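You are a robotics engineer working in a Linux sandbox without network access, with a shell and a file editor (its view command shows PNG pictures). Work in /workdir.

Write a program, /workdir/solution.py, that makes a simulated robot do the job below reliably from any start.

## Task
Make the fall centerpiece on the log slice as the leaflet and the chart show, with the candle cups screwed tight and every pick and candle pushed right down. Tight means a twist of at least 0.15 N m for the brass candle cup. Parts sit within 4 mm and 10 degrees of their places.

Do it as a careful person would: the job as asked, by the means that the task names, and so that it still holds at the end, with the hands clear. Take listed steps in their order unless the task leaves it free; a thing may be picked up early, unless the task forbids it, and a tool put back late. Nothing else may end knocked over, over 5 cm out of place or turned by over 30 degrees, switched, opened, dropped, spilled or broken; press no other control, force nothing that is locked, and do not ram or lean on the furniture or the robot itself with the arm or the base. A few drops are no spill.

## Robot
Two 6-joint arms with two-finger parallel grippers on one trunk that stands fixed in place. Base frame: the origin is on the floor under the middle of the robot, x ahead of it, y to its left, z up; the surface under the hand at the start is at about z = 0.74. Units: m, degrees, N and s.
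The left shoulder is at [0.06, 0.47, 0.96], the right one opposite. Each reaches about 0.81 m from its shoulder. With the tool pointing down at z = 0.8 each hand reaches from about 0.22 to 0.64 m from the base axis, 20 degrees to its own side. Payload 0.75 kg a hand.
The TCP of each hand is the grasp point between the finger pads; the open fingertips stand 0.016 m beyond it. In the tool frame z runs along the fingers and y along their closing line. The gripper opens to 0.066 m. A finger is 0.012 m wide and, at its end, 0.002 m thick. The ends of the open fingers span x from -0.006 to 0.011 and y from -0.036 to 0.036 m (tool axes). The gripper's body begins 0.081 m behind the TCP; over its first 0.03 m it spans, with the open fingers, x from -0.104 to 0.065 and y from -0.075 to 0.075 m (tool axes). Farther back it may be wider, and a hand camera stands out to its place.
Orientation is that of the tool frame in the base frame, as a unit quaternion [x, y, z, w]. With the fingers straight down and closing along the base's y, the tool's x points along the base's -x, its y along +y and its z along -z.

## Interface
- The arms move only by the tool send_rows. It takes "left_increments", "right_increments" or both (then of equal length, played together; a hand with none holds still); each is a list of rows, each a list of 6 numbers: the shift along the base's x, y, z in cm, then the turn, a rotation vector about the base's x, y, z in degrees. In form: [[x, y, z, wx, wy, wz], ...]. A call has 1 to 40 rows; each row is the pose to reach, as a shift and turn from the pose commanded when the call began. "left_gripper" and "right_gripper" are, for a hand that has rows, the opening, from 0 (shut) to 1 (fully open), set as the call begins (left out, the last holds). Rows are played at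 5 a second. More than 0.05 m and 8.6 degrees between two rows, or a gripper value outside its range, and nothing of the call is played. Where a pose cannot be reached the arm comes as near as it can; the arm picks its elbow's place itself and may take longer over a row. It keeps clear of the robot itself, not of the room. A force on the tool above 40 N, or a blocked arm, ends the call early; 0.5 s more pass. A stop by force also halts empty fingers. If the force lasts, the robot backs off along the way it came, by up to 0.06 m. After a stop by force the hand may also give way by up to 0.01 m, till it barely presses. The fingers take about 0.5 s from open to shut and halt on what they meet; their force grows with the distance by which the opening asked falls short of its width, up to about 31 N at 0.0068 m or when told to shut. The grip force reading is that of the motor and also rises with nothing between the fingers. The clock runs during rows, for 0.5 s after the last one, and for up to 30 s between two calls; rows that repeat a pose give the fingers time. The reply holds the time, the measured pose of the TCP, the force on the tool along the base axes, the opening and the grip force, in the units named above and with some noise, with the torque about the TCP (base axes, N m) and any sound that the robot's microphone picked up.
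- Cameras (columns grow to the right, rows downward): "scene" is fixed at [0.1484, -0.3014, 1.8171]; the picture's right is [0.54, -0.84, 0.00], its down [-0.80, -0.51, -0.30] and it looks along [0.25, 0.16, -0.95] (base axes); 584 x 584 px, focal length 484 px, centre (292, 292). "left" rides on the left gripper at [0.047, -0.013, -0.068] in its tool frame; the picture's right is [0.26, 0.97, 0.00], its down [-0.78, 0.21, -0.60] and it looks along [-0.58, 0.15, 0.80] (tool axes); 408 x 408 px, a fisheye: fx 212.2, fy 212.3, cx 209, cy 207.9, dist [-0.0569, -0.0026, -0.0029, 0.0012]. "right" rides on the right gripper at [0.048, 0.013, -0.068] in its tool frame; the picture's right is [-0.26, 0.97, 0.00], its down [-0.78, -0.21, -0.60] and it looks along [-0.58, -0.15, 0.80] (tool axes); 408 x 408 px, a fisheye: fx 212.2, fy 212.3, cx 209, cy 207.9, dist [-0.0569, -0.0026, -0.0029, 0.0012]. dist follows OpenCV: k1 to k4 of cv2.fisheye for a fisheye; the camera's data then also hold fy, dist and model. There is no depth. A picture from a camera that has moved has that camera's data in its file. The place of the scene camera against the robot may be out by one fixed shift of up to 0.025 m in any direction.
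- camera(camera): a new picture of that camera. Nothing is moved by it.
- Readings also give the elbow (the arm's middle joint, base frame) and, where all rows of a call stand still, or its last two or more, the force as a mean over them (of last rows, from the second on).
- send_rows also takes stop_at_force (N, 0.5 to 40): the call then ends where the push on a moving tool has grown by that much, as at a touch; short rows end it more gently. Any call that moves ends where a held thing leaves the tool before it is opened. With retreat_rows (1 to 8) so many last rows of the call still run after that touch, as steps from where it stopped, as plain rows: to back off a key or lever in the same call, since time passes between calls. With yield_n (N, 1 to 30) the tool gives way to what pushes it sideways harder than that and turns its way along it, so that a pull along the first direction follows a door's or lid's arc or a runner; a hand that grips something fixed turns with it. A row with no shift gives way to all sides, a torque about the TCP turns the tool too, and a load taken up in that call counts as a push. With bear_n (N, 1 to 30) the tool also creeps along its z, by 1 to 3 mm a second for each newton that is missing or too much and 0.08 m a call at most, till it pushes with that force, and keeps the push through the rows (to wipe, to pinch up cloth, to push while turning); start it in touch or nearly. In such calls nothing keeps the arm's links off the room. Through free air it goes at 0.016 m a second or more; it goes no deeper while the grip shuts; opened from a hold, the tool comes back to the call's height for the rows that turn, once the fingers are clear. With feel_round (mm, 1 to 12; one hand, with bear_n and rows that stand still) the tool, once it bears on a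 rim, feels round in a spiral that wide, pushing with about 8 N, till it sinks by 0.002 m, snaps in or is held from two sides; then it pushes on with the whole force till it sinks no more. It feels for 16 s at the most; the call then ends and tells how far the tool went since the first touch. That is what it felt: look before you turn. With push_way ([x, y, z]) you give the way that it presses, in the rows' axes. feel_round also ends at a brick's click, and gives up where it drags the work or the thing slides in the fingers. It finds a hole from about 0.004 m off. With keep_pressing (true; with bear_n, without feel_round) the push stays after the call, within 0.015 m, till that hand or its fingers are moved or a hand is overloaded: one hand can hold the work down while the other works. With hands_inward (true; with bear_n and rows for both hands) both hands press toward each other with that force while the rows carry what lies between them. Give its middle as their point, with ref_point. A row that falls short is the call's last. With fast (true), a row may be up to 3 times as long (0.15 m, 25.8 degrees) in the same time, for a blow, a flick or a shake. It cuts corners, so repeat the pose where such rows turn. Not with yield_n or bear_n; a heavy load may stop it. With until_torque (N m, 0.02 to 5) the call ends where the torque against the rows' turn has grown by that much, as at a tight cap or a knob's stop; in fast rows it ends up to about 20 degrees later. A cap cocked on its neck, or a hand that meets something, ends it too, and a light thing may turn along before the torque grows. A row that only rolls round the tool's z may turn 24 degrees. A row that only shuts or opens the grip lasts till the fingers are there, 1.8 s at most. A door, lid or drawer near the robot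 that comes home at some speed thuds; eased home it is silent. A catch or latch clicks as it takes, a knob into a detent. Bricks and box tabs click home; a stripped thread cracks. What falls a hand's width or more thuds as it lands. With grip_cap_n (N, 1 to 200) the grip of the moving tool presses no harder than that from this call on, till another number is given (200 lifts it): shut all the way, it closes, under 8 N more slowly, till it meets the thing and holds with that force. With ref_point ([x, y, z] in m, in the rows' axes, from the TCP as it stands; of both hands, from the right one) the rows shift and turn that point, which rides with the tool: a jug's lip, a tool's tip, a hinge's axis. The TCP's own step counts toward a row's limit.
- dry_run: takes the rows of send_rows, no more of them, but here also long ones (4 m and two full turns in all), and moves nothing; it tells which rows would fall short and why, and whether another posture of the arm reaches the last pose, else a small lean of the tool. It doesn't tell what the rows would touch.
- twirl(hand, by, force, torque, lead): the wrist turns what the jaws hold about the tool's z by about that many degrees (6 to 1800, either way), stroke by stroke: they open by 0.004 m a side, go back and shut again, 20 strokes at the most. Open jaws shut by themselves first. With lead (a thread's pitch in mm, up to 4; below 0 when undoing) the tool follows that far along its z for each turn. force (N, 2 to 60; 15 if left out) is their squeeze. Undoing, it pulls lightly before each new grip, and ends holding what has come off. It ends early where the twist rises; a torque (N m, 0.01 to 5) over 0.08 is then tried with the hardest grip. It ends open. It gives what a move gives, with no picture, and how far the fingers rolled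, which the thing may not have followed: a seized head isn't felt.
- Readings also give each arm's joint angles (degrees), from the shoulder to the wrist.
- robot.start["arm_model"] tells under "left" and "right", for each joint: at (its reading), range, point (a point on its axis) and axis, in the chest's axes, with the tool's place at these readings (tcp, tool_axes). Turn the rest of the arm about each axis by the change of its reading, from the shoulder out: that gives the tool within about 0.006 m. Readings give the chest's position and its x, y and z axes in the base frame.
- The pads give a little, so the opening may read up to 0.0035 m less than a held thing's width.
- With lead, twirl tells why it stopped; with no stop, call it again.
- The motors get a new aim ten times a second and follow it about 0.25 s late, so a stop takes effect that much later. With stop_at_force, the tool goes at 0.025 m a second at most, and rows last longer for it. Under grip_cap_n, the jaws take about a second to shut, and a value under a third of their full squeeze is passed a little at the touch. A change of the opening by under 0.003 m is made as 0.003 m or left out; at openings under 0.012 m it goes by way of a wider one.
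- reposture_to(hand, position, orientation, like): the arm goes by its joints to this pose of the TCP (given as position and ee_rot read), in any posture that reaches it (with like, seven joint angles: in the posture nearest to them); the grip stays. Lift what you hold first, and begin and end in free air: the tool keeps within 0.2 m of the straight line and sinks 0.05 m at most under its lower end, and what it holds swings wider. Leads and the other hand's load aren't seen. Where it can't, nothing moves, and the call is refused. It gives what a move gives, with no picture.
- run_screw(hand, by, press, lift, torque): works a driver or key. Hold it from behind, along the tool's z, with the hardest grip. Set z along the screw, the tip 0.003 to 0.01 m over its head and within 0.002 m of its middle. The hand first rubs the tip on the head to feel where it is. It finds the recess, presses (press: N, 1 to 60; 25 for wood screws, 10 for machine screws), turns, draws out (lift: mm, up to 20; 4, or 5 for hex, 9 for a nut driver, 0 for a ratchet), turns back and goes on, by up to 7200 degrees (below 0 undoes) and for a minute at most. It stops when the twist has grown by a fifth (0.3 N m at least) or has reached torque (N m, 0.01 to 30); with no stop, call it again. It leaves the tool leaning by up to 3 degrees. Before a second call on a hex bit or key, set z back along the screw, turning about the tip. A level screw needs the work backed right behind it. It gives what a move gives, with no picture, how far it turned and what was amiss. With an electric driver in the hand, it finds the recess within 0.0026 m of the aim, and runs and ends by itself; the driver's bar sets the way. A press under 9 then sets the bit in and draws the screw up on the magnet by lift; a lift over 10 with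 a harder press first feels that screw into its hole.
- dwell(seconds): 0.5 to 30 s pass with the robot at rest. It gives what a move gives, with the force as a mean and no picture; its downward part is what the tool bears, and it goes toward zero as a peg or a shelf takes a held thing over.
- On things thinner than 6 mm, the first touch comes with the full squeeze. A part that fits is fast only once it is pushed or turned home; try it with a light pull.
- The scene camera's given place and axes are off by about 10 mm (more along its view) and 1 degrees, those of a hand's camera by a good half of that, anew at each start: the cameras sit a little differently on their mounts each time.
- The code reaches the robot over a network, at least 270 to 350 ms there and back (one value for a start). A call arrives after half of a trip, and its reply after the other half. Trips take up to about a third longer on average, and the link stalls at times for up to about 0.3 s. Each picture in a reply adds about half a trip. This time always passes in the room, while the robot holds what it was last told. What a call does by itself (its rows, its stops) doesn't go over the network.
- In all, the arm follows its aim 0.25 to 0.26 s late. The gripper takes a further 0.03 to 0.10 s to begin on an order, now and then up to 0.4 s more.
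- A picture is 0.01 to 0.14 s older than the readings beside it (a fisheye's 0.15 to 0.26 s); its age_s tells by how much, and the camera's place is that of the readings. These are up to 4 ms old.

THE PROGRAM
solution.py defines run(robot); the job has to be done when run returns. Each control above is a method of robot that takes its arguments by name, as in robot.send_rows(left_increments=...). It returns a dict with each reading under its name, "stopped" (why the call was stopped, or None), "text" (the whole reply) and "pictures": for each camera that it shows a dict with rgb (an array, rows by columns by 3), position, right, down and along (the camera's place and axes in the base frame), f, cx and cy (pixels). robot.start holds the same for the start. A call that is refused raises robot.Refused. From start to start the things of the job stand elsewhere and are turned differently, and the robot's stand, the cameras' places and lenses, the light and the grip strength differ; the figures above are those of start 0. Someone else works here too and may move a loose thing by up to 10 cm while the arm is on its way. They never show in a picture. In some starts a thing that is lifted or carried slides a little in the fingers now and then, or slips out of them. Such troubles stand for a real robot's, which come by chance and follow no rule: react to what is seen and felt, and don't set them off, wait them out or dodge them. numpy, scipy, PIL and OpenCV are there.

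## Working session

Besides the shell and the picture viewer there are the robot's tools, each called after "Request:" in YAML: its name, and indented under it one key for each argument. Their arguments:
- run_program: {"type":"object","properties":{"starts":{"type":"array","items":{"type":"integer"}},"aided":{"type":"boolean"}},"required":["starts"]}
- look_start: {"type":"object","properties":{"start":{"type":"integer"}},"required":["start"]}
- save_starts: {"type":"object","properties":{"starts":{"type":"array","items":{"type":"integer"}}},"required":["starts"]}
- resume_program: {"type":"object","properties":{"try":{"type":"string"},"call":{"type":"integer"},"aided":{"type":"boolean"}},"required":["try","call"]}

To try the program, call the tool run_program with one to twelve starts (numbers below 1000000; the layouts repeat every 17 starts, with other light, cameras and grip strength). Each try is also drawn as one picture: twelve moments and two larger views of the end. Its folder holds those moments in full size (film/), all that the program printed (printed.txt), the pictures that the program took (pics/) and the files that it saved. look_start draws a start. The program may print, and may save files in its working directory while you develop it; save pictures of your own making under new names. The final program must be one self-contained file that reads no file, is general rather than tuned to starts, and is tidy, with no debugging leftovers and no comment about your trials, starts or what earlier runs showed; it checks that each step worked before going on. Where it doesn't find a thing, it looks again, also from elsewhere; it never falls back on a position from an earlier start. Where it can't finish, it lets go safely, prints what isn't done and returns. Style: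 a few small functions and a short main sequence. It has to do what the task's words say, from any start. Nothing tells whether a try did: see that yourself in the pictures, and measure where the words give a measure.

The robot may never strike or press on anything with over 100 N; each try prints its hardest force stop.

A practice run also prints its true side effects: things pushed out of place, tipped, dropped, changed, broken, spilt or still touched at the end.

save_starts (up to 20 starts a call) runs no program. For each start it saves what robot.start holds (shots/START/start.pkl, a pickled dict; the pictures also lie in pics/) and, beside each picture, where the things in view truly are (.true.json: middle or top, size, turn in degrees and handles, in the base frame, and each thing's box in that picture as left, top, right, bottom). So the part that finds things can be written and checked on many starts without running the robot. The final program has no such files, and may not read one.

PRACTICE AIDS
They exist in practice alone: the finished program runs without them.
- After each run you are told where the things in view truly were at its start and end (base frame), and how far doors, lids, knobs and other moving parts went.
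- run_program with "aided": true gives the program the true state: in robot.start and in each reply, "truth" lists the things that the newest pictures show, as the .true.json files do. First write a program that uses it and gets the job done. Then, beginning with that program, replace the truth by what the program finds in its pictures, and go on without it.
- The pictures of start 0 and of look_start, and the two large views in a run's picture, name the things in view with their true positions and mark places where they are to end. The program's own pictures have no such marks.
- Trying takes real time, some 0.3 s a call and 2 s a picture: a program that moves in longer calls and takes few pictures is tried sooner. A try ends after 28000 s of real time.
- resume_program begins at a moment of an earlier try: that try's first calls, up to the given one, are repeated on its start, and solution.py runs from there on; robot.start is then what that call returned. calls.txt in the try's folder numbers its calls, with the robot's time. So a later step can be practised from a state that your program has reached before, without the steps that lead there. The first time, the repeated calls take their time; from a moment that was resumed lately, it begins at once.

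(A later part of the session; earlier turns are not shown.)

```bash
cd /workdir && cat src/e_vision.py
```

```text
# ------------------------------------------------------------------ seeing

ANY = (-9, 9)
COLOURS = {  # share of red, share of green, brightness against the table's, roughness
    "orange": ((0.48, 1), (0.283, 0.343), (0.35, 9), ANY),
    "red": ((0.40, 1), (0, 0.277), ANY, ANY),
    "green": ((0, 0.385), (0.362, 1), ANY, ANY),
    "brown": ((0.385, 0.495), (0.287, 0.347), (-9, 0.48), ANY),
    "gold": ((0.42, 1), (0.354, 1), ANY, ANY),
    "wood": ((0.365, 0.46), (0.32, 0.37), (0.5, 9), ANY),
    "slate": ((0, 0.36), (0, 0.357), (-9, 0.52), ANY),
    "brass": ((0.425, 1), (0.335, 1), ANY, ANY),
    "white": ((0, 0.355), (0, 0.357), (0.55, 9), (0.016, 9)),
}
COLOUR_BLUR = np.float32([0.02, 0.015, 0.13, 0.016])
FINGER = ((14, 10, 4), (0, 12, 12), (-20, 20, 22), (-40, 28, 30), (-75, 30, 32))  # z, half width, thickness in mm


def blur(image, sigma):
    return cv2.GaussianBlur(image, (0, 0), sigma)


def table_grey(views):
    """What the table's grey looks like in these pictures."""
    c = np.vstack([view.rgb[clear_pixels(view) > 0][::23] for view in views]) + 1.0
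    return np.median(c[(c.max(1) < 1.35 * c.min(1)) & (c.mean(1) > 70)], 0)


def clear_pixels(view):
    """1 where neither the lens's edge nor a finger of either hand is in the way."""
    size = len(view.rgb)
    clear = cv2.circle(np.zeros((size, size), np.uint8), (size // 2, size // 2), int(0.49 * size), 1, -1)
    clear[int(0.87 * size):] = 0
    for tool, width in view.hands:
        for side in (-1, 1):
            inner = 500 * width - 1.5
            cuts = [block(np.linspace(-x, x, 5), side * (inner + np.linspace(0, t, 3)), z) for z, x, t in FINGER]
            for a, b in zip(cuts, cuts[1:]):
                points = apply(tool, np.vstack([a, b]))
                if angle(points.mean(0) - view.T[:3, 3], view.T[:3, 2]) < 75:
                    cv2.fillConvexPoly(clear, cv2.convexHull(view.project(points).astype(np.int32)), 0)
    return clear.astype(np.float32)


@lru_cache(maxsize=34)
def tones(view):
    """For each pixel: the four measures of COLOURS, and whether it is clear."""
    c = (blur(view.rgb.astype(np.float32), 0.7) + 2) / np.float32(view.arm.white)
    total = c.sum(2)
    red, green, light = c[..., 0] / total, c[..., 1] / total, np.log(total)
    grey = cv2.erode(np.float32((red < 0.355) & (green < 0.357) & (total > 1.4)), disc(2))
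    smooth = blur(light * grey, 2) / (blur(grey, 2) + 1e-3)
    rough = blur(np.abs(light - smooth) * grey, 2.5) / (blur(grey, 2.5) + 0.1)
    return np.dstack([red, green, total / 3, rough]), clear_pixels(view)


def share(values, colour):
    """How far these tones are of the colour, from 0 to 1."""
    low, high = np.float32(COLOURS[colour]).T
    return np.clip(np.minimum(values - low, high - values) / COLOUR_BLUR + 0.5, 0, 1).prod(-1)


def sample(image, view, points):
    pixels = view.project(points).astype(np.float32)
    return cv2.remap(image, pixels.reshape(len(pixels), -1, 2), None, cv2.INTER_LINEAR).reshape(
        pixels.shape[:-1] + image.shape[2:])


class Patch:
    """What a view shows round a point, on a plane square to the line of sight; all in the frame `frame`."""

    def __init__(self, view, point, half, frame=np.eye(4), count=44):
        self.eye = apply(inverse(frame), view.T[:3, 3])
        self.distance = norm(point - self.eye)
        self.axes = np.array([*across(unit(point - self.eye)), unit(point - self.eye)])
        self.half, self.count, self.step = half, count, 2 * half / (count - 1)
        self.grid = np.stack(np.meshgrid(*[np.linspace(-half, half, count)] * 2), -1).reshape(-1, 2)
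        points = apply(frame, point + self.grid @ self.axes[:2])
        self.tones, self.clear = (sample(image, view, points) for image in tones(view))

    def coloured(self, colour):
        """Each sample's share of a colour; the sign's letters and a cup's hollow are filled in."""
        values = share(self.tones, colour)
        if colour in ("slate", "gold"):
            square = values.reshape(self.count, -1)
            values = cv2.morphologyEx(square, cv2.MORPH_CLOSE, disc(round(0.008 / self.step))).ravel()
        return values

    def leave_out(self, background, colours):
        """Leaves out the samples that are as in the background and of these colours there."""
        unchanged = norm((self.tones - background.tones)[:, :3] / COLOUR_BLUR[:3]) < 1.5
        for colour in colours:
            self.clear[unchanged & (share(background.tones, colour) > 0.2)] = 0

    def flat(self, points):
        p = (points - self.eye) @ self.axes.T
        return p[..., :2] * self.distance / p[..., 2:]

    def outside(self, points):
        """How far each sample lies outside the outline of a convex solid."""
        flat = self.flat(points)
        hull = flat[cv2.convexHull(np.float32(flat), returnPoints=False)[:, 0]]
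        normals = unit((np.roll(hull, -1, 0) - hull)[:, ::-1] * [1, -1])
        return (self.grid @ normals.T - np.sum(hull * normals, 1)).max(1)

    def at(self, values, points):
        """Samples' values where these points show."""
        where = (self.flat(points) + self.half) / self.step
        return ndimage.map_coordinates(values.reshape(self.count, -1), np.moveaxis(where[..., ::-1], -1, 0), order=1)


def fit_solids(patches, pieces, T, turns=(0, 0, 0), edges=(0.004, 0.0012), shift=0.01, slack=0):
    """Moves a part till its outlines match the patches. Pieces are (colour, solid, solid whose outline doesn't
    count); `turns` and `shift` tell how far its pose may be out, `slack` how far all pictures may be out sideways.
    Gives the pose and the likeness, from 0 to 1."""
    seen = np.concatenate([patch.coloured(colour) for colour, _, _ in pieces for patch in patches])
    clear = np.concatenate([patch.clear for patch in patches] * len(pieces)) > 0.5
    scale = np.r_[np.ones(3) * shift, np.radians(turns), slack]
    free = np.eye(7)[scale > 0] * scale

    def outside(x, which=1):
        x = x @ free
        return np.concatenate([np.ones(len(patch.grid)) if piece[which] is None else
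                               patch.outside(apply(T @ pose6(x), piece[which]) + x[6] * patch.axes[0])
                               for piece in pieces for patch in patches])

    x = np.zeros(len(free))
    for edge in edges:
        used = clear & (outside(x) < 0.004 + 2 * edge) & (outside(x, 2) > 0.002)
        x = least_squares(lambda x: np.r_[(np.clip(0.5 - outside(x) / (2 * edge), 0, 1) - seen)[used], x],
                          x, max_nfev=8, xtol=1e-2, ftol=1e-3, x_scale=1.0).x
    inner, outer = used & (outside(x) < -0.0005), used & (outside(x) > 0.0015)
    if slack: note("   slack %.1f mm" % (1000 * (x @ free)[6]))
    return T @ pose6(x @ free), seen[inner].sum() / (inner.sum() + 5) - seen[outer].sum() / (outer.sum() + 5)


def stem_direction(patches, kind, centre, ways):
    """Of these directions, the one along which a pick's stem shows best, and how well, from 0 to 1."""
    points = centre + ways[:, None] * (kind.tip[2] - np.array([0.016, 0.011, 0.006]))[:, None]
    found, tried = 0, 1
    for patch in patches:
        free = patch.clear * (norm(patch.grid - patch.flat(centre)) > (kind.radius + 0.002 if kind is HYDRANGEA else 0))
        free *= 1 - share(patch.tones, kind.colour) * (kind is not HYDRANGEA and kind is not WHITE_ROSE)
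        found = found + patch.at(share(patch.tones, "green") * free, points).sum(1)
        tried = tried + patch.at(free, points).sum(1)
    score = found / (tried + 0.5 * len(patches))
    return unit(np.maximum(score - 0.7 * score.max(), 0) @ ways + 1e-9 * ways[0]), score.max()


def good_views(views, point, count):
    """The views that show a point best: near, and from different sides."""
    def worth(view):
        pixel = view.project(point)
        shown = norm(pixel - view.centre) < 185 and tones(view)[1][int(pixel[1]), int(pixel[0])]
        return shown * (1.5 - 0.01 * max(0, angle(point - view.T[:3, 3], -UP) - 40)) / norm(point - view.T[:3, 3])
    return [view for view in sorted(views, key=worth, reverse=True)[:count] if worth(view) > 0]


def locate_pick(kind, views, point):
    head = [(kind.colour, kind.head, None)]
    patches = [Patch(view, point, 0.05, count=36) for view in views]
    T, likeness = fit_solids(patches, head, pose(point, hand_turn(90)), edges=(0.006, 0.002))
    if likeness < 0.4:
        return Part(kind, T, likeness)
    patches = [Patch(view, T[:3, 3], 0.048, count=56) for view in views]
    way, shown = stem_direction(patches, kind, T[:3, 3], directions(1500))
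    if shown < 0.25:
        return Part(kind, T, likeness - 0.3 * (T[2, 3] < TABLE_Z + 0.02))
    both = head + [("green", kind.foot, kind.head)]
    T, _ = fit_solids(patches, both, pointed(T, way), (30, 30, 0), (0.003, 0.0015))
    return Part(kind, T, fit_solids(patches, head, T, edges=(0.002,))[1])


def lettering(patches, T, side):
    """How much chalk shows on one face of the sign."""
    face = apply(T, block(np.linspace(-14, 14, 9), 3 * side, np.linspace(-6, 12, 7)))
    facing = [patch for patch in patches if side * unit(patch.eye - T[:3, 3]) @ T[:3, 1] > 0.25]
    return np.mean([1 - patch.at(share(patch.tones, "slate"), face) for patch in facing]) if facing else 0


def locate_sign(kind, views, point):
    patches = [Patch(view, point, 0.05) for view in views]
    T, likeness = fit_solids(patches, [(kind.colour, kind.head, None)], pose(point, hand_turn(90)), (0, 0, 40))
    front, back = (lettering(patches, T, side) for side in (1, -1))
    return Part(kind, T @ pose([0, 0, 0], rot_z(np.pi * (back > front + 0.1))), likeness - 0.3 * (max(front, back) < 0.15))


def fit_standing(kind, patches, point, floors, hidden=None):
    """Fits a part that stands upright on one of these floors; gives its pose and the likeness."""
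    head = [(kind.colour, kind.head, hidden)]
    T, _ = fit_solids(patches, head, pose(point, hand_turn(90)))
    rise = min((z + kind.tip[2] - T[2, 3] for z in floors), key=abs)
    return fit_solids(patches, head, shifted(T, rise * UP), shift=(0.01, 0.01, 0))


def locate_candle(kind, views, point):
    patches = [Patch(view, point, 0.085) for view in views]
    return Part(kind, *fit_standing(kind, patches, point, (RACK_Z - 0.02, RACK_Z, LOG_Z + 0.0125), CANDLE_END))


def thread_shown(views, T, z):
    """How clearly the end of a cup at z mm shows the dark spot of its thread; next to 0 if no view faces it."""
    middle, face = (apply(T, solid((z, radius))) for radius in (1.2, 7.5))
    darkest = [[sample(tones(view)[0], view, points)[:, 2].min() for points in (middle, face)]
               for view in views if np.sign(z) * unit(view.T[:3, 3] - T[:3, 3]) @ T[:3, 2] > 0.35]
    return np.median([1 - spot / brass for spot, brass in darkest] or 0.1)


def locate_cup(kind, views, point):
    patches, middle = [Patch(view, point, 0.05) for view in views], kind.head.mean(0)
    T, likeness = fit_standing(kind, patches, point, (TABLE_Z, LOG_Z + 0.002))
    lying = [fit_solids(patches, [(kind.colour, kind.head, None)],
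                        pointed(T @ pose(middle), level(heading)) @ pose(-middle), (25, 25, 0)) for heading in (0, 60, 120)]
    T, likeness = max([(T, likeness)] + [(T, likeness - 0.05) for T, likeness in lying], key=lambda fit: fit[1])
    flipped = thread_shown(views, T, -10) > thread_shown(views, T, 23)
    return Part(kind, T @ pose(2 * middle, rot_y(np.pi)) if flipped else T, likeness)


def locate(kind, views, point):
    """Fits a part of this kind near the point. None if fewer than two views show it."""
    views = good_views(views, point, 6)
    fit = {SIGN: locate_sign, CANDLE: locate_candle, CUP: locate_cup}.get(kind, locate_pick)
    return fit(kind, views, point) if len(views) > 1 else None
```

```bash
cd /workdir && cat src/h_handle.py src/k_main.py src/d_parts.py
```

```text
# ------------------------------------------------- taking and holding parts

def sight_holes(scene, view, point):
    """Corrects the log's pose by the open holes in a picture, chiefly by those near a point. False if it shows none."""
    spots = apply(inverse(scene.log), view.on_level(dark_spots(view.rgb), LOG_Z))
    filled = [part.seat.mouth for part in scene.parts if part.seat]
    pairs = [(hole, spot) for hole in HOLES for spot in spots
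             if norm(spot - hole) < 0.03 and all(norm(mouth - hole) > 0.01 for mouth in filled)]
    holes, spots = np.reshape(pairs, (-1, 2, 3)).transpose(1, 0, 2)
    gaps = cdist(spots - holes, spots - holes)
    votes = (gaps < 0.005).sum(1) - norm(spots - holes) / 0.014
    if votes.max(initial=0) <= 0:
        return False
    holes, spots = (points[gaps[votes.argmax()] < 0.01] for points in (holes, spots))
    trust = 1 / (0.0003 + 0.01 * norm(holes - point))[:, None]
    x = least_squares(lambda x: np.r_[(trust * (holes @ rot_z(x[2]).T + np.r_[x[:2], 0] - spots)).ravel(), x * [100, 100, 30]],
                      np.zeros(3), loss="soft_l1").x
    note("  holes", cdist(holes, HOLES).argmin(1), (1000 * x).round(1))
    scene.move_log(scene.log @ pose(np.r_[x[:2], 0], rot_z(x[2])))
    return True


def travel(scene, arm, T, load=(), **options):
    """Goes up, over and down to a pose, or as near as it can; `load`: points of what the hand holds."""
    cloud = np.vstack([hand_points(round(1000 * arm.width)), np.reshape(load, (-1, 3))])
    top = height = max(apply(part.T, part.kind.head)[:, 2].max() for part in scene.parts) + 0.02

    def raised(T, height):
        q = within_reach(arm, T, T[2, 3] + height - apply(T, cloud)[:, 2].min())
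        if q is None:
            raise Trouble("the way is out of reach")
        return q

    for _ in range(4):
        start, end = raised(arm.tool, height), raised(T, height)
        dip = top - min(apply(forward(arm.hand, q), cloud)[:, 2].min() for q in np.linspace(start, end, 12))
        if dip < 0.005:
            break
        height += dip
    moved = np.abs(start - arm.joints).max() < 0.01 or arm.line(forward(arm.hand, start), step=0.02)
    if not (moved and arm.swing(end, **options) and arm.line(forward(arm.hand, raised(T, 0)), step=0.015, rest=3)):
        raise Trouble("the arm was stopped on its way")


def displacement(part, view):
    """How far a picture shows a part to be from where it is thought, level; None if it isn't there."""
    kind = part.kind
    hidden = CANDLE_END if kind is CANDLE else None
    T, likeness = fit_solids([Patch(view, part.centre, 0.07 if kind is CANDLE else 0.045)],
                             [(kind.colour, kind.head, hidden)], part.T)
    sight = unit(T[:3, 3] - view.T[:3, 3])
    ways = [unit(np.cross(sight, part.axis))] if kind is CANDLE else across(sight)
    change = sum(way * (way @ (T[:3, 3] - part.centre)) for way in ways)
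    note("  there: likeness %.2f change" % likeness, (1000 * change).round(1))
    return change * [1, 1, 0] if likeness > 0.4 and norm(change) < 0.008 else None


def is_there(scene, arm, part):
    """Whether a part that was just let go is seen in its place, from where the hand is or else from farther off."""
    if displacement(part, arm.look()) is not None:
        return True
    poses = [camera_pose(arm, part.centre, heading, 35, 0, 0.27, (-0.1, 0, 1)) for heading in (0, 35, -35, 180, 145, -145)]
    travel(scene, arm, min(poses, key=lambda T: awkwardness(arm, T, 0)))
    return displacement(part, arm.look()) is not None


def reach_for(scene, arm, part, grasp):
    """Brings the open fingers down round a part, after a last look at it; gives its pose in the tool's frame."""
    hold, out = inverse(grasp) @ part.T, way_out(grasp)
    scene.bad_grasps.append(grasp)  # till it has proved good
    park(arm.other)
    travel(scene, arm, shifted(grasp, 0.075 * out), opening=opening_for(part.kind, hold, 18) / 1000, grip_cap_n=200)
    view = arm.look()
    if part.seat:
        sight_holes(scene, view, part.seat.mouth)
    change = displacement(part, view)
    if change is None:
        raise Trouble("the %s is not where it was" % part.kind.name)
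    part.T = shifted(part.T, change)
    grasp = part.T @ inverse(hold)
    arm.line(shifted(grasp, 0.04 * out))
    arm.line(shifted(grasp, 0.008 * out), step=0.006, stop_at_force=12)
    if arm.lower(np.zeros(3), grasp[:3, 3], force=8) > grasp[2, 3] + 0.004:
        st(arm, "  met")
        raise Trouble("the fingers met something beside the %s" % part.kind.name)
    scene.bad_grasps.pop()
    return inverse(arm.tool) @ part.T


def take(scene, arm, part, grasp):
    """Grips a part and lifts it out; one that lies loose is gripped lightly, so that it keeps its shape."""
    hold = reach_for(scene, arm, part, grasp)
    st(arm, "  at part")
    arm.grip(0, part.kind.squeeze * (0.5 if part.tilt > 50 else 1))
    st(arm, "  gripped")
    part.arm, part.hold, part.seat = arm, shifted(hold, [0, -hold[1, 3], 0]), None
    free = arm.line(shifted(arm.tool, 0.04 * UP), step=0.005, stop_at_force=25)
    st(arm, "  lifted")
    note("  pre", (1e3 * hold[:3, 3]).round(1), hold[:3, 2].round(3))
    if not free or not holding(arm, part.kind):
        scene.bad_grasps.append(grasp)
        part.arm = None
        raise Trouble("the %s did not come up with the hand" % part.kind.name)


def holding(arm, kind):
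    return arm.width > (0.002 if kind is SIGN else 0.008)


def check_held(part):
    if not holding(part.arm, part.kind):
        part.arm = None
        raise Trouble("the %s is not in the fingers" % part.kind.name)


def measure(scene, part):
    """Shows a held part to the other hand's camera from all round, to learn just how it is held."""
    arm, watcher, kind = part.arm, part.arm.other, part.kind
    foot = apply(part.hold, kind.tip - [0, 0, 0.01])
    places = [at_station(arm, roll * np.sign(arm.joints[5]), foot) for roll in (140, 70, 0, -70, -140)]
    park(watcher)
    travel(scene, arm, backed(places[0], 0.08), apply(part.hold, kind.body))
    check_held(part)
    watcher.swing(backward(watcher.hand, at_station(watcher, None, [0.02, 0, 0.075])), rest=3, opening=0.066)
    background, patches = watcher.look(), []
    for T in places:
        arm.swing(backward(arm.hand, T), rest=3)
        check_held(part)
        patch, empty = (Patch(view, foot, 0.055 if kind is CANDLE else 0.038, arm.tool, 72)
                        for view in (watcher.look(), background))
        patch.leave_out(empty, [kind.foot_colour, kind.colour] if kind is SIGN else [kind.foot_colour])
        patches.append(patch)
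    keep(patches, kind, part.hold)
    part.hold = fit_hold(patches, kind, part.hold)


def fit_hold(patches, kind, hold):
    """The pose in the hand that the patches show; the one assumed so far if they don't show it well."""
    start, turns = hold, (5, 5, 0)
    pieces = {CUP: [("brass", kind.body, None)],
              SIGN: [("wood", kind.foot, kind.head), ("slate", kind.head, kind.foot)],
              CANDLE: [("brass", kind.foot, solid((0, 13), (25, 13)))]}.get(kind)
    if kind.is_pick:
        ways = directions(3000)
        way, _ = stem_direction(patches, kind, hold[:3, 3], ways[angle(ways, hold[:3, 2]) < 60])
        start, turns = pointed(hold, way), (15, 15, 0)
        pieces = [("green", kind.foot, np.vstack([1.1 * kind.head, solid((1000 * kind.tip[2] - 19, 9))]))]
    fitted, likeness = fit_solids(patches, pieces, start, turns, (0.003, 0.0015, 0.0008), shift=0.005, slack=0.003)
    note("  hold: likeness %.2f centre" % likeness, (1000 * fitted[:3, 3]).round(1), "tip", (1000 * apply(fitted, kind.tip)).round(1), "axis", fitted[:3, 2].round(3))
    return fitted if likeness > 0.3 else hold


def let_go(part):
    arm, part.arm = part.arm, None
    arm.grip(opening_for(part.kind, part.hold, 8) / 1000)
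    arm.line(shifted(arm.tool, 0.04 * way_out(arm.tool)), step=0.006)


def take_fallen(scene, arms, cup):
    """Takes up a cup that lies or stands on its head, aslant if it can, so that it can be set down more upright."""
    options = [(cost + 30 * np.sum(T[:3, 2] @ cup.axis < [-0.85, 0.55]), arm, T)
               for arm in arms for cost, T in grasps(scene, arm, cup)]
    if not options:
        raise Trouble("a fallen candle cup is out of reach")
    _, arm, grasp = min(options, key=lambda option: option[0])
    note("fallen", arm.hand, _, cup.tilt, grasp[:3, 2] @ cup.axis)
    take(scene, arm, cup, grasp)


def set_down(scene, part):
    """Leaves a held part on a free spot of the table, on its foot if the hold allows.
    If not, a cup is laid so that the next grip can stand it up."""
    if part.kind is CANDLE:
        measure(scene, part)
    arm, axis, body = part.arm, part.hold[:3, 2], apply(part.hold, part.kind.body)
    laid = part.kind is CUP and -0.86 < axis[2] < 0.54
    down = unit(UP - axis[2] * axis) if laid else axis if axis[2] > 0.54 else UP
    height = TABLE_Z + max((body @ down).max(), 0.02)
    spots = scene.log[:3, 3] * [1, 1, 0] + block(np.arange(-90, 90, 25), SIDE[arm.hand] * np.arange(200, 540, 25), 0)
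    room = scene.clearance(spots[:, None] + solid((790, 0), (790, 35), (790, 60)), part)
    poses = [pose(spot + height * UP, hand_turn(heading) @ align(down, UP + 1e-6))
             for spot in spots for heading in range(0, 360, 45)]
    following = [pose(T[:3, 3], hand_turn(heading_of(T[:3, :3] @ axis), 42)) for T in poses]
    costs = sum(pose_costs(scene, arm, part, option, [part.hold] * len(poses), 8, 0.06)
                for option in (poses, following)[:1 + laid])
    T = poses[np.argmin(costs - 1000 * np.repeat(room, 8))]
    note("set down", laid, np.min(costs), costs[np.argmin(costs - 1000 * np.repeat(room, 8))], T[:3, 3], T[:3, 2])
    park(arm.other)
    travel(scene, arm, shifted(T, 0.025 * UP), body)
    arm.lower(np.zeros(3), T[:3, 3] - 0.01 * UP, force=4)
    st(arm, "  down")
    let_go(part)
# ------------------------------------------------------------ the whole job

def survey(scene, arms):
    """Looks over the whole table: finds the parts that are not yet in their seats, and what is in the way."""
    views, aside = [], 0.03 * level(137.5 * scene.surveys) * (scene.surveys > 0)
    scene.surveys += 1
    for arm in arms:
        park(arm.other)
        views += sweep(arm, shifted(scene.log, aside))
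    follow_log(scene, views)
    parts = [part for part in scene.parts if part.seat]
    found = [part for kind in KINDS for part in spot_parts(views, scene.log, kind)]
    for part in sorted(found, key=lambda part: -part.likeness):
        if sum(p.kind is part.kind for p in parts) < part.kind.count and not any(overlap(part, p) for p in parts):
            part.seat = seat_of(scene, part)
            parts.append(part)
    scene.update(parts, relief(views, scene.log))
    saved(scene, arms, views)


def follow_log(scene, views):
    """Takes up the log's new place if its holes show that it has been moved."""
    found = [search_log(view, scene.log) + (view,) for view in good_views(views, scene.log[:3, 3], 5)]
    log, holes, _, view = max(found, key=lambda match: len(match[1]))
    note("  log", len(holes), None if log is None else 1000 * (flat(log) - scene.log)[:2, 3])
    if len(holes) >= 5 and norm(apply(flat(log), HOLES) - apply(scene.log, HOLES)).max() > 0.006:
        scene.move_log(flat(log))
    sight_holes(scene, view, np.zeros(3))


def seat_of(scene, part):
    """The seat that a part is found to sit in, if any."""
    for seat in scene.seats:
        off = np.abs(part.centre - scene.seated(seat)[:3, 3])
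        if seat.kind is part.kind and (off < (0.008 if part.kind.is_pick else 0.012)).all():
            part.T = scene.seated(seat)
            return seat
    return None


def overlap(a, b):
    return min(distance_to(shape, b.T, a.centre) for shape in (b.kind.head, b.kind.foot)) < 0.006


def part_for(scene, seat):
    """The part for a seat: one that is on the log already, or else its share from right to left."""
    parts = [part for part in scene.parts if part.kind is seat.kind and (part.seat is seat or part.seat not in scene.seats)]
    if not parts:
        raise Trouble("a %s is not to be seen" % seat.kind.name)
    on_log = [part for part in parts if norm((part.centre - scene.log[:3, 3])[:2]) < LOG_RADIUS]
    if on_log:
        return min(on_log, key=lambda part: norm(part.centre - scene.seated(seat)[:3, 3]))
    seats = [s for s in scene.seats if s.kind is seat.kind and all(part.seat is not s for part in scene.parts)]
    rank = sum(s.mouth[1] < seat.mouth[1] for s in seats)
    return sorted(parts, key=lambda part: part.centre[1])[min(rank, len(parts) - 1)]


def free_hands(scene, arms):
    """Lays down whatever is held and draws both arms back."""
    for part in scene.parts:
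        if part.arm and part.arm.width > 0.0007:
            set_down(scene, part)
        part.arm = None
    for arm in arms:
        if arm.tool[2, 3] < 0.9:
            arm.grip(arm.width + 0.008)
        park(arm)


def fill(scene, arms, seat):
    """Gets a part into this seat; after any trouble it looks the table over and begins again."""
    lost = not scene.parts
    for _ in range(10):
        try:
            if lost:
                free_hands(scene, arms)
                survey(scene, arms)
                lost = False
            part = part_for(scene, seat)
            if part.kind is CUP and part.tilt > 50:
                take_fallen(scene, arms, part)
                raise Trouble("a candle cup has to be stood up")
            if part.seat is not seat:
                move(scene, part, *plan(scene, arms, part, seat))
            if part.seat is seat and part.kind is CUP:
                screw(scene, arms, part)
            if part.seat is seat:
                done(scene, arms, part)
                return
        except Trouble as trouble:
            print("Looking again, as %s." % trouble)
            note("TROUBLE", trouble)
            scene.parts = [part for part in scene.parts if part.seat is not seat]
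            lost = True
    raise Trouble("a %s could not be put in its place" % seat.kind.name)


def run(robot):
    arms = right, left = Arm(robot, "right"), Arm(robot, "left")
    right.other, left.other = left, right
    scene = Scene(np.eye(4))
    to_do = list(scene.seats)
    try:
        try:
            scene.log = calibrate(arms)
            while to_do:
                fill(scene, arms, to_do[0])
                to_do.pop(0)
        finally:
            free_hands(scene, arms)
    except Trouble as trouble:
        print("Stopped, as %s." % trouble)
    print("Not done: %s." % ", ".join(seat.kind.name for seat in to_do) if to_do else "The centerpiece is done.")
# ------------------------------------------------------------------- parts
# A part's frame lies about where it is gripped; its z points to the end that goes into the hole.

def solid(*rings):
    """Points on a solid of revolution, from (z, radius) in mm."""
    a = np.radians(np.arange(0, 360, 22.5))
    return np.vstack([np.c_[r * np.cos(a), r * np.sin(a), z + 0 * a] for z, r in rings]) / 1000


def block(x, y, z):
    """The corners of a box, from its spans in mm."""
    return np.stack(np.meshgrid(x, y, z), -1).reshape(-1, 3) / 1000


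class Kind:
    """A sort of part: its head's colour and shape, how far its tip lies, its foot's colour and shape."""

    def __init__(self, name, count, colour, head, tip, squeeze, foot=None, foot_colour="green"):
        self.name, self.count, self.colour, self.head, self.squeeze = name, count, colour, head, squeeze
        self.tip = np.array([0, 0, tip / 1000])
        self.radius = norm(head[:, :2]).max()
        self.is_pick = foot is None
        self.foot = solid((tip - 22, 2), (tip, 2)) if foot is None else foot
        self.foot_colour = foot_colour
        self.body = np.vstack([self.head, self.foot])
        self.grip_above = {"sign": 0.014}.get(name, 0.003 * self.is_pick)
        self.push = {"candle": 16, "candle cup": 4}.get(name, 9)


ROSE_HEAD = solid((-13, 12), (-4, 23), (4, 22), (11, 8))
PUMPKIN = Kind("pumpkin", 4, "orange", solid((-15, 11), (-9, 19), (0, 21), (9, 19), (15, 11)), 40, 25)
RED_ROSE = Kind("red rose", 2, "red", ROSE_HEAD, 42, 14)
WHITE_ROSE = Kind("white rose", 2, "white", ROSE_HEAD, 42, 14)
HYDRANGEA = Kind("hydrangea", 2, "green", solid((-20, 7), (-12, 18), (0, 22), (12, 18), (19, 7)), 47, 14)
CONE = Kind("pine cone", 2, "brown", solid((-27, 5), (-12, 17), (5, 21), (18, 11)), 49, 25)
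SIGN = Kind("sign", 1, "slate", block((-29, 29), (-3, 3), (-17.5, 17.5)), 43.5, 30,
            block((-8, 8), (-1.3, 1.3), (17.5, 43.5)), "wood")
CUP = Kind("candle cup", 3, "gold", solid((-10, 14.5), (23, 13.5)), 23, 30, solid((13, 13.5), (23, 13.5)), "brass")
CANDLE = Kind("candle", 3, "gold", solid((-40, 1), (-15, 9.5), (50, 9.5)), 79, 25, solid((20, 9.7), (79, 9.7)), "brass")
CANDLE_END = solid((50, 12), (79, 12))  # hidden where it stands in a hole
KINDS = (CUP, SIGN, PUMPKIN, RED_ROSE, WHITE_ROSE, HYDRANGEA, CONE, CANDLE)  # in the leaflet's order


class Part:
    """A part at its pose T; or in an arm's hand, at the pose `hold` in the tool's frame."""

    def __init__(self, kind, T, likeness):
        self.kind, self.T, self.likeness = kind, T, likeness
        self.seat = self.arm = self.hold = None

    @property
    def centre(self):
        return self.T[:3, 3]

    @property
    def axis(self):
        return self.T[:3, 2]

    @property
    def tilt(self):
        return angle(self.axis, -UP)


def distance_to(shape, T, points):
    """How far points lie outside a solid, taken as a drum (or a slab) with rounded edges."""
    p = np.abs(apply(inverse(T), points) - [0, 0, (shape[:, 2].max() + shape[:, 2].min()) / 2])
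    (length, radius), height = shape[:, :2].max(0), np.ptp(shape[:, 2]) / 2
    edge = 0.7 * min(radius, height) * (len(shape) > 32)
    a = np.hypot(np.maximum(p[..., 0] - length + radius, 0), p[..., 1]) - radius + edge
    b = p[..., 2] - height + edge
    return np.hypot(np.maximum(a, 0), np.maximum(b, 0)) + np.minimum(np.maximum(a, b), 0) - edge


def pointed(T, axis):
    """The pose, turned so that its z lies along the axis."""
    return pose(T[:3, 3], align(T[:3, 2], axis + 1e-6) @ T[:3, :3])


def directions(count):
    """Unit vectors spread evenly over the sphere."""
    z, a = np.linspace(-1, 1, count), 2.39996 * np.arange(count)
    return np.c_[np.sqrt(1 - z * z) * np.cos(a), np.sqrt(1 - z * z) * np.sin(a), z]
```

```bash
cd /workdir && cat src/g_plan.py; cat /tmp/ds3.py; cat /tmp/exp_cups.py; cat dev/hd.py
```

```text
# ---------------------------------------------------- the table, and planning

LEANS = (-35, -25, -15, -7, 0, 7, 14, 21, 27, 32, 37, 42, 50, 60)
SLANTS = (0, -10, 10, -20, 20)  # sideways, for picks
GIVE = 4  # degrees that a part may lean as it goes in
REGRIP, HALT, HOPELESS = 12, 12, 60  # costs, on a scale where a millimetre too near to something counts 1


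class Seat:
    """Where a part belongs: its mouth in the log's frame, and how deep the part's tip goes in."""

    def __init__(self, kind, mouth, depth):
        self.kind, self.mouth, self.depth = kind, np.array(mouth), depth


class Scene:
    """What is known of the table: the log, the parts, their seats, and whatever else is in the way."""

    def __init__(self, log):
        self.log, self.parts, self.bad_grasps, self.surveys = log, [], [], 0
        chart = 2 * (WHITE_ROSE, PUMPKIN, CONE, RED_ROSE, PUMPKIN, HYDRANGEA)
        seats = [Seat(kind, hole, 0.02) for kind, hole in zip((SIGN,) + chart, HOLES)]
        seats += [Seat(CUP, stud + 0.008 * UP, 0.0045) for stud in STUDS]
        seats += [Seat(CANDLE, stud + 0.033 * UP, 0.0205) for stud in STUDS]
        self.seats = sorted(seats, key=lambda seat: (KINDS.index(seat.kind), -round(seat.mouth[0], 3), seat.mouth[1]))

    def update(self, parts, relief):
        self.parts = parts
        log = self.log
        self.back = max([log[0, 3] + 0.18] + [part.centre[0] + 0.05 for part in parts])
        self.corner, self.step, heights, racks = relief
        cells = self.corner[:2] + self.step * np.moveaxis(np.indices(heights.shape), 0, -1)
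        heights = np.where(norm(cells - log[:2, 3]) < 0.185, TABLE_Z, ndimage.grey_erosion(heights, 3))
        for part in parts:
            heights[norm(cells - part.centre[:2]) < (0.055 if part.centre[2] > RACK_Z else 0.04)] = TABLE_Z
        heights[racks] = np.maximum(heights[racks], RACK_Z)
        free = TABLE_Z + self.step * np.arange(40) > (heights - 1.0 * (heights < TABLE_Z + 0.008))[..., None]
        self.room = np.float32(self.step * (ndimage.distance_transform_edt(free) - ndimage.distance_transform_edt(~free)))

    def seated(self, seat, spin=90):
        """The pose of a part in its seat."""
        return self.log @ pose(seat.mouth + (seat.kind.tip[2] - seat.depth) * UP, hand_turn(spin))

    def move_log(self, log):
        for part in self.parts:
            if part.seat:
                part.T = log @ inverse(self.log) @ part.T
        self.log = log

    def clearance(self, points, skip=None):
        """How far each set of points (the last axis but one) stays from everything."""
        x, z = points[..., 0], points[..., 2]
        cell = np.clip(np.rint((points - self.corner) / self.step).astype(int), 0, np.array(self.room.shape) - 1)
        gaps = [z - TABLE_Z + 0.005, self.room[cell[..., 0], cell[..., 1], cell[..., 2]] + 0.002,
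                np.maximum(z - LOG_Z + 0.005, norm(points[..., :2] - self.log[:2, 3]) - LOG_RADIUS),
                np.maximum(self.back + 0.47 * (z - TABLE_Z) - x, z - 1.0)]
        gap = np.min(gaps, 0)
        for part in self.parts:
            near = norm(points - part.centre) < 0.1
            if part is not skip and near.any():
                for shape in (part.kind.head, part.kind.foot):
                    gap[near] = np.minimum(gap[near], distance_to(shape, part.T, points[near]))
        return gap.min(-1)


def finger_points(opening, levels=(14, 8, 0, -10, -20, -32, -45, -62), across=3):
    """Points on the fingers, in the tool's frame; the opening and the levels along z are in mm."""
    z, half_width, thickness = (-45, -20, 0, 8, 14), (27, 18, 10, 9, 7), (28, 20, 10, 4, 2)
    return np.vstack([block(np.linspace(-1, 1, across) * np.interp(level, z, half_width),
                            side * (opening / 2 + np.linspace(0, np.interp(level, z, thickness), across - 1)), level)
                      for level in levels for side in (-1, 1)])


@lru_cache(maxsize=None)
def hand_points(*openings):
    """Points on the hand, in the tool's frame, with the fingers at these openings in mm."""
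    rail = block((-22, 0, 22), np.linspace(-78, 78, 10), (-100, -78))
    cameras = block((30, 48, 65), np.linspace(-32, 32, 5), (-100, -85, -70))
    mount = block(np.linspace(-115, -40, 5), (-30, -10, 10, 30), (-140, -98))
    bracket = block(-38, (-30, -10, 10, 30), -83)
    wrist = solid(*[(z, 40) for z in (-125, -160, -200)])[::2]
    return np.vstack([finger_points(opening) for opening in openings] + [rail, cameras, mount, bracket, wrist])


def opening_for(kind, hold, spare=0):
    """The opening, in mm, that a part held so takes up, and some to spare."""
    return min(round(1000 * np.ptp(apply(hold, kind.head)[:, 1])) + spare, 66)


def gap_to_trunk(arm, q, opening):
    """How much nearer the robot would let this hand come to its own platform and to the shoulder's foot."""
    q = q - joint_error(q, arm.model)
    x, y, z = apply(forward(arm.hand, q + sag(arm.hand, q)), hand_points(opening)).T
    beyond = np.c_[np.r_[x - 0.166, np.hypot(x - 0.06, abs(y) - 0.47) - 0.088], np.r_[z - 0.824, z - 0.9]]
    return (norm(np.maximum(beyond, 0)) + np.minimum(beyond.max(1), 0)).min() - 0.013


def awkwardness(arm, T, rise, opening=66):
    """The cost of a posture from which the hand has to rise; infinite beyond reach."""
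    q = reach(arm.hand, T)
    if q is None or reach(arm.hand, shifted(T, rise * UP)) is None:
        return np.inf
    lean = angle(T[:3, 2], -UP)
    strain = np.maximum(0, [50, 32, -100, -160] - np.degrees([q[2], q[4], -abs(q[3]), -abs(q[5])])) @ [0.25, 0.3, 0.1, 0.3]
    if T[0, 3] < 0.34:
        strain += crowding(gap_to_trunk(arm, q, opening))
    return strain + 0.1 * lean + 0.01 * max(0, lean - 25) ** 2


def crowding(gap):
    """The cost of coming this near to something."""
    return np.maximum(0, 9 - 1000 * gap) + 4 * np.maximum(0, 2 - 1000 * gap)


def pose_costs(scene, arm, part, poses, holds, spare, rise):
    """The cost of each pose for a hand that holds the part so, or opens round it."""
    openings = [(opening_for(part.kind, hold, spare), opening_for(part.kind, hold)) for hold in holds]
    costs = np.array([awkwardness(arm, T, rise, wide) for T, (wide, _) in zip(poses, openings)])
    fit = np.flatnonzero(np.isfinite(costs))
    if len(fit):
        points = [apply(poses[i], hand_points(*openings[i])) for i in fit]
        costs[fit] += crowding(scene.clearance(np.array(points), part))
    return costs


def gap_round(kind, hold, opening, way=UP):
    """How near the hand comes to a part as it slides over it along `way`, a direction in the tool's axes."""
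    points = np.vstack([hand_points(opening) - back * way for back in (0, 0.01)])
    return min(distance_to(shape, hold, points).min() for shape in (kind.head, kind.foot))


def way_out(T):
    """The way by which the fingers slide off what is between them: upward, in their own plane."""
    return unit(UP - T[2, 1] * T[:3, 1])


def slants(kind):
    return [turn([np.radians(slant), 0, 0]) for slant in (SLANTS if kind.is_pick else [0])]


def grasps(scene, arm, part):
    """Ways to grip a part where it is, the best first: (cost, the tool's pose)."""
    kind = part.kind
    first = heading_of(part.T[:3, 0] if part.tilt < 8 else part.axis)
    point = part.centre + [0.004 * (part.centre[0] < 0.21), 0, kind.grip_above]
    point[2] = max(point[2], apply(part.T, kind.body)[:, 2].min() + 0.019)
    poses = [pose(point, hand_turn(first + heading, lean) @ slant)
             for heading in range(0, 360, 90 if kind is SIGN else 15) for lean in LEANS
             for slant in slants(kind)[:5 if part.tilt < 8 else 1]]
    holds = [inverse(T) @ part.T for T in poses]
    costs = pose_costs(scene, arm, part, poses, holds, 18, 0.04)
    for i in np.flatnonzero(costs < HOPELESS):
        T, hold = poses[i], holds[i]
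        costs[i] += (20 if kind.is_pick else 600) * hold[1, 2] ** 2 + 6 * (opening_for(kind, hold) > 55)
        costs[i] += crowding(gap_round(kind, hold, opening_for(kind, hold, 18), -way_out(T) @ T[:3, :3]) + 0.004)
        costs[i] += 10 * sum(norm(bad[:3, 3] - part.centre) < 0.02 and angle(T[:3, 0], bad[:3, 0]) < 25
                             for bad in scene.bad_grasps)
    return [(costs[i], poses[i]) for i in np.argsort(costs) if costs[i] < HOPELESS]


def placing(scene, arm, part, hold, seat, give=0):
    """The best way to seat a part that is held so, if need be with a lean of `give` degrees: (cost, the tool's pose)."""
    tip = part.kind.tip
    leans = [np.zeros(3)] + (list(np.radians(give) * directions(12)) if give else [])
    upright = [scene.seated(seat, spin) for spin in ([90] if part.kind is SIGN else range(0, 360, 10))]
    poses = [T @ pose(tip, turn(lean)) @ pose(-tip) @ inverse(hold) for lean in leans for T in upright]
    costs = pose_costs(scene, arm, part, poses, [hold] * len(poses), 8, seat.depth + 0.02)
    costs[len(upright):] += give
    return costs.min() + 20 * hold[1, 2] ** 2, poses[costs.argmin()]


def upright_holds(kind):
    return [inverse(pose([0, 0, -kind.grip_above], rot_z(spin) @ rot_y(-np.radians(lean)) @ slant))
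            for lean in LEANS for slant in slants(kind) for spin in ((0, np.pi) if kind is SIGN else (0,))]


def best_hold(scene, arm, part, seat):
    """The hold from which a part is best seated: (cost, hold)."""
    return min(((placing(scene, arm, part, hold, seat)[0], hold) for hold in upright_holds(part.kind)),
               key=lambda option: option[0])


def plan_move(scene, arm, part, seat):
    """The best grasp for taking a part to a seat with one arm, regripped on the way if need be: (cost, pose)."""
    options = grasps(scene, arm, part)
    if not options:
        return np.inf, None
    least = best_hold(scene, arm, part, seat)[0]
    best, known = (options[0][0] + least + REGRIP + HOPELESS * (part.kind in (CUP, CANDLE)), options[0][1]), {}
    for cost, T in options:
        if cost + least >= best[0]:
            break
        hold = inverse(T) @ part.T
        key = tuple(np.rint(20 * hold[:3, 1:3] if part.kind is SIGN else 20 * hold[:3, 2]).ravel())
        if key not in known:
            known[key] = placing(scene, arm, part, hold, seat)[0]
        if cost + known[key] < best[0]:
            best = (cost + known[key], T)
    return best


def halts(scene, seat):
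    """Free places on the log where one hand can leave a part for the other."""
    if seat.kind is CUP:
        return [Seat(CUP, point, 0.0) for point in ring(0.09, [-90, -45, 0, 45, 90])]
    alike = [s for s in scene.seats if s.kind is seat.kind or s.kind.is_pick and seat.kind.is_pick]
    return [Seat(seat.kind, s.mouth, s.depth) for s in alike if s is not seat
            and all(norm(part.centre - scene.seated(s)[:3, 3]) > 0.03 for part in scene.parts if part.kind is not CUP)]


def plan(scene, arms, part, seat):
    """Which arm takes a part next, by what grasp and where to: to its seat, or to a halt on the way."""
    options = [plan_move(scene, arm, part, seat) + (arm, seat) for arm in arms]
    near, far = sorted(arms, key=lambda arm: norm(part.centre - shoulder(arm.hand)))
    if min(option[0] for option in options) > HALT:
        def remoteness(halt):
            return max(norm(scene.seated(halt)[:3, 3] - shoulder(arm.hand)) for arm in arms)

        for halt in sorted(halts(scene, seat), key=remoteness)[:3]:
            cost, grasp = plan_move(scene, near, part, halt)
            now, part.T = part.T, scene.seated(halt)
            onward = min(plan_move(scene, arm, part, seat)[0] for arm in (far, near))
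            part.T = now
            options.append((cost + HALT + onward, grasp, near, halt))
    cost, grasp, arm, goal = min(options, key=lambda option: option[0])
    if cost > 2 * HOPELESS:
        raise Trouble("no way to take the %s to its place" % part.kind.name)
    note("plan", part.kind.name, arm.hand, "halt" * (goal is not seat), np.round([o[0] for o in options], 1))
    return arm, grasp, goal
exec(open('/tmp/ld.py').read())
kit.NOTE[0]=open('/dev/null','w')
D=pickle.load(open('/tmp/cupset.pkl','rb')); middle=CUP.head.mean(0)
def ends(views,T,z):
    a,b=(apply(T,solid((z,r))) for r in (1.2,7.5)); o=[]
    for v in views:
        if np.sign(z)*unit(v.T[:3,3]-T[:3,3])@T[:3,2]>0.25:
            s,f=(sample(tones(v)[0],v,p)[:,2] for p in (a,b)); o.append([1-s.min()/f.min(),np.log(f.max()/f.min())])
    return np.median(o,0).round(2) if o else None
def trial(vs,p,tag,axis):
    views=good_views(vs,p,6); patches=[Patch(v,p,0.05) for v in views]
    T,l=fit_standing(CUP,patches,p,(TABLE_Z,LOG_Z+0.002)); c=apply(T,middle)-0.002*UP
    ly=[fit_solids(patches,[(CUP.colour,CUP.head,None)],pose(c,hand_turn(h,90))@pose(-middle),(25,0,0),shift=(0,0.01,0.01)) for h in (0,60,120)]
    T2,l2=max(ly,key=lambda a:a[1])
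    if l2>l:
        T=T2
    if T[:3,2]@axis<0: T=T@pose(2*middle,rot_y(np.pi))
    more=good_views(vs,p,16)
    print(tag,'S %.2f L %.2f'%(l,l2),'LY' if l2>l else '  ','top',ends(more,T,-10),'foot',ends(more,T,23))
for i,(f,m,a,l,t) in enumerate(D): trial(load_views(f),m,'%2d t%3d'%(i,angle(a,-UP)),a)
for r in sorted(glob.glob('runs/040_*'))[:10]:
    f=sorted(glob.glob(r+'/views*.pkl'))[0]; sc,arms=offline(r[5:],int(f[-8:-4])); vs=load_views(f)
    for p in [p for p in sc.parts if p.kind is CUP][2:]: trial(vs,p.centre,r[-3:],-UP)
import sys,os; sys.path.insert(0,'/workdir/dev')
from kit import *
import kit,traceback
FLIP=pose(2*CUP.head.mean(0),rot_y(np.pi))
def cups(robot): return [(t['centre'],t['tilt']) for t in robot.truth or [] if 'cup' in t['name']]
def run(robot):
    robot=Tap(robot); s=os.getcwd().split('start')[-1]
    sc,arms=restore(robot,sorted(glob.glob('/workdir/runs/040_start%s/snap*.pkl'%s))[0]); OFFSET[0]=0
    for a in arms: a.aim=a.at_rest
    rng=np.random.default_rng(int(s))
    parts=[p for p in sc.parts if p.kind is CUP]; rng.shuffle(parts)
    try:
      free_hands(sc,arms)
      for part in parts[:2]:
        try:
            arm=min(arms,key=lambda a:norm(part.centre-shoulder(a.hand)))
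            take(sc,arm,part,grasps(sc,arm,part)[0][1])
            t=rng.uniform(0.2,1); goal=np.r_[0.36,0,1.0]*t+(1-t)*np.r_[part.centre[:2],0.9]
            T=pose(goal,hand_turn(-90*SIDE[arm.hand],55*t)); park(arm.other)
            travel(sc,arm,T,apply(part.hold,part.kind.body)); arm.grip(0.066); part.arm=None
            arm.play([arm.aim]*5); note('dropped',goal.round(2))
        except Trouble as e: note('TROUBLE',e)
      cup=parts[2]
      for k in range(2):
        try:
            cup.T=cup.T@FLIP; take_fallen(sc,arms,cup); arm=cup.arm; hold=cup.hold
            keep_=let_go
            def lg(part): note('left at',part.arm.tool@part.hold); part.T=part.arm.tool@part.hold; keep_(part)
            kit.let_go=lg; free_hands(sc,arms); kit.let_go=keep_
            at=cup.centre; survey(sc,arms); free_hands(sc,arms)
            cup=min((p for p in sc.parts if p.kind is CUP),key=lambda p:norm(p.centre-at)); note('found axis',cup.axis)
        except Trouble as e: note('TROUBLE',e); kit.let_go=keep_
      note('=== RECOVERY'); survey(sc,arms)
      for seat in sc.seats[:3]: fill(sc,arms,seat)
      print('cups done'); free_hands(sc,arms); robot.camera(camera='scene')
    except Exception: print(traceback.format_exc()[-600:])
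    robot.save()
import sys; sys.path.insert(0,'/workdir/dev')
from ed import sub
A,B,C,D,V,F,G,H,I,J,K=['/workdir/src/'+n for n in 'a_geometry.py b_arm.py c_log.py d_parts.py e_vision.py f_survey.py g_plan.py h_handle.py i_regrip.py j_insert.py k_main.py'.split()]
def between(p,a,b,new):
    s=open(p).read(); i=s.index(a); j=len(s) if b is None else s.index(b,i); open(p,'w').write(s[:i]+new+s[j:])
```

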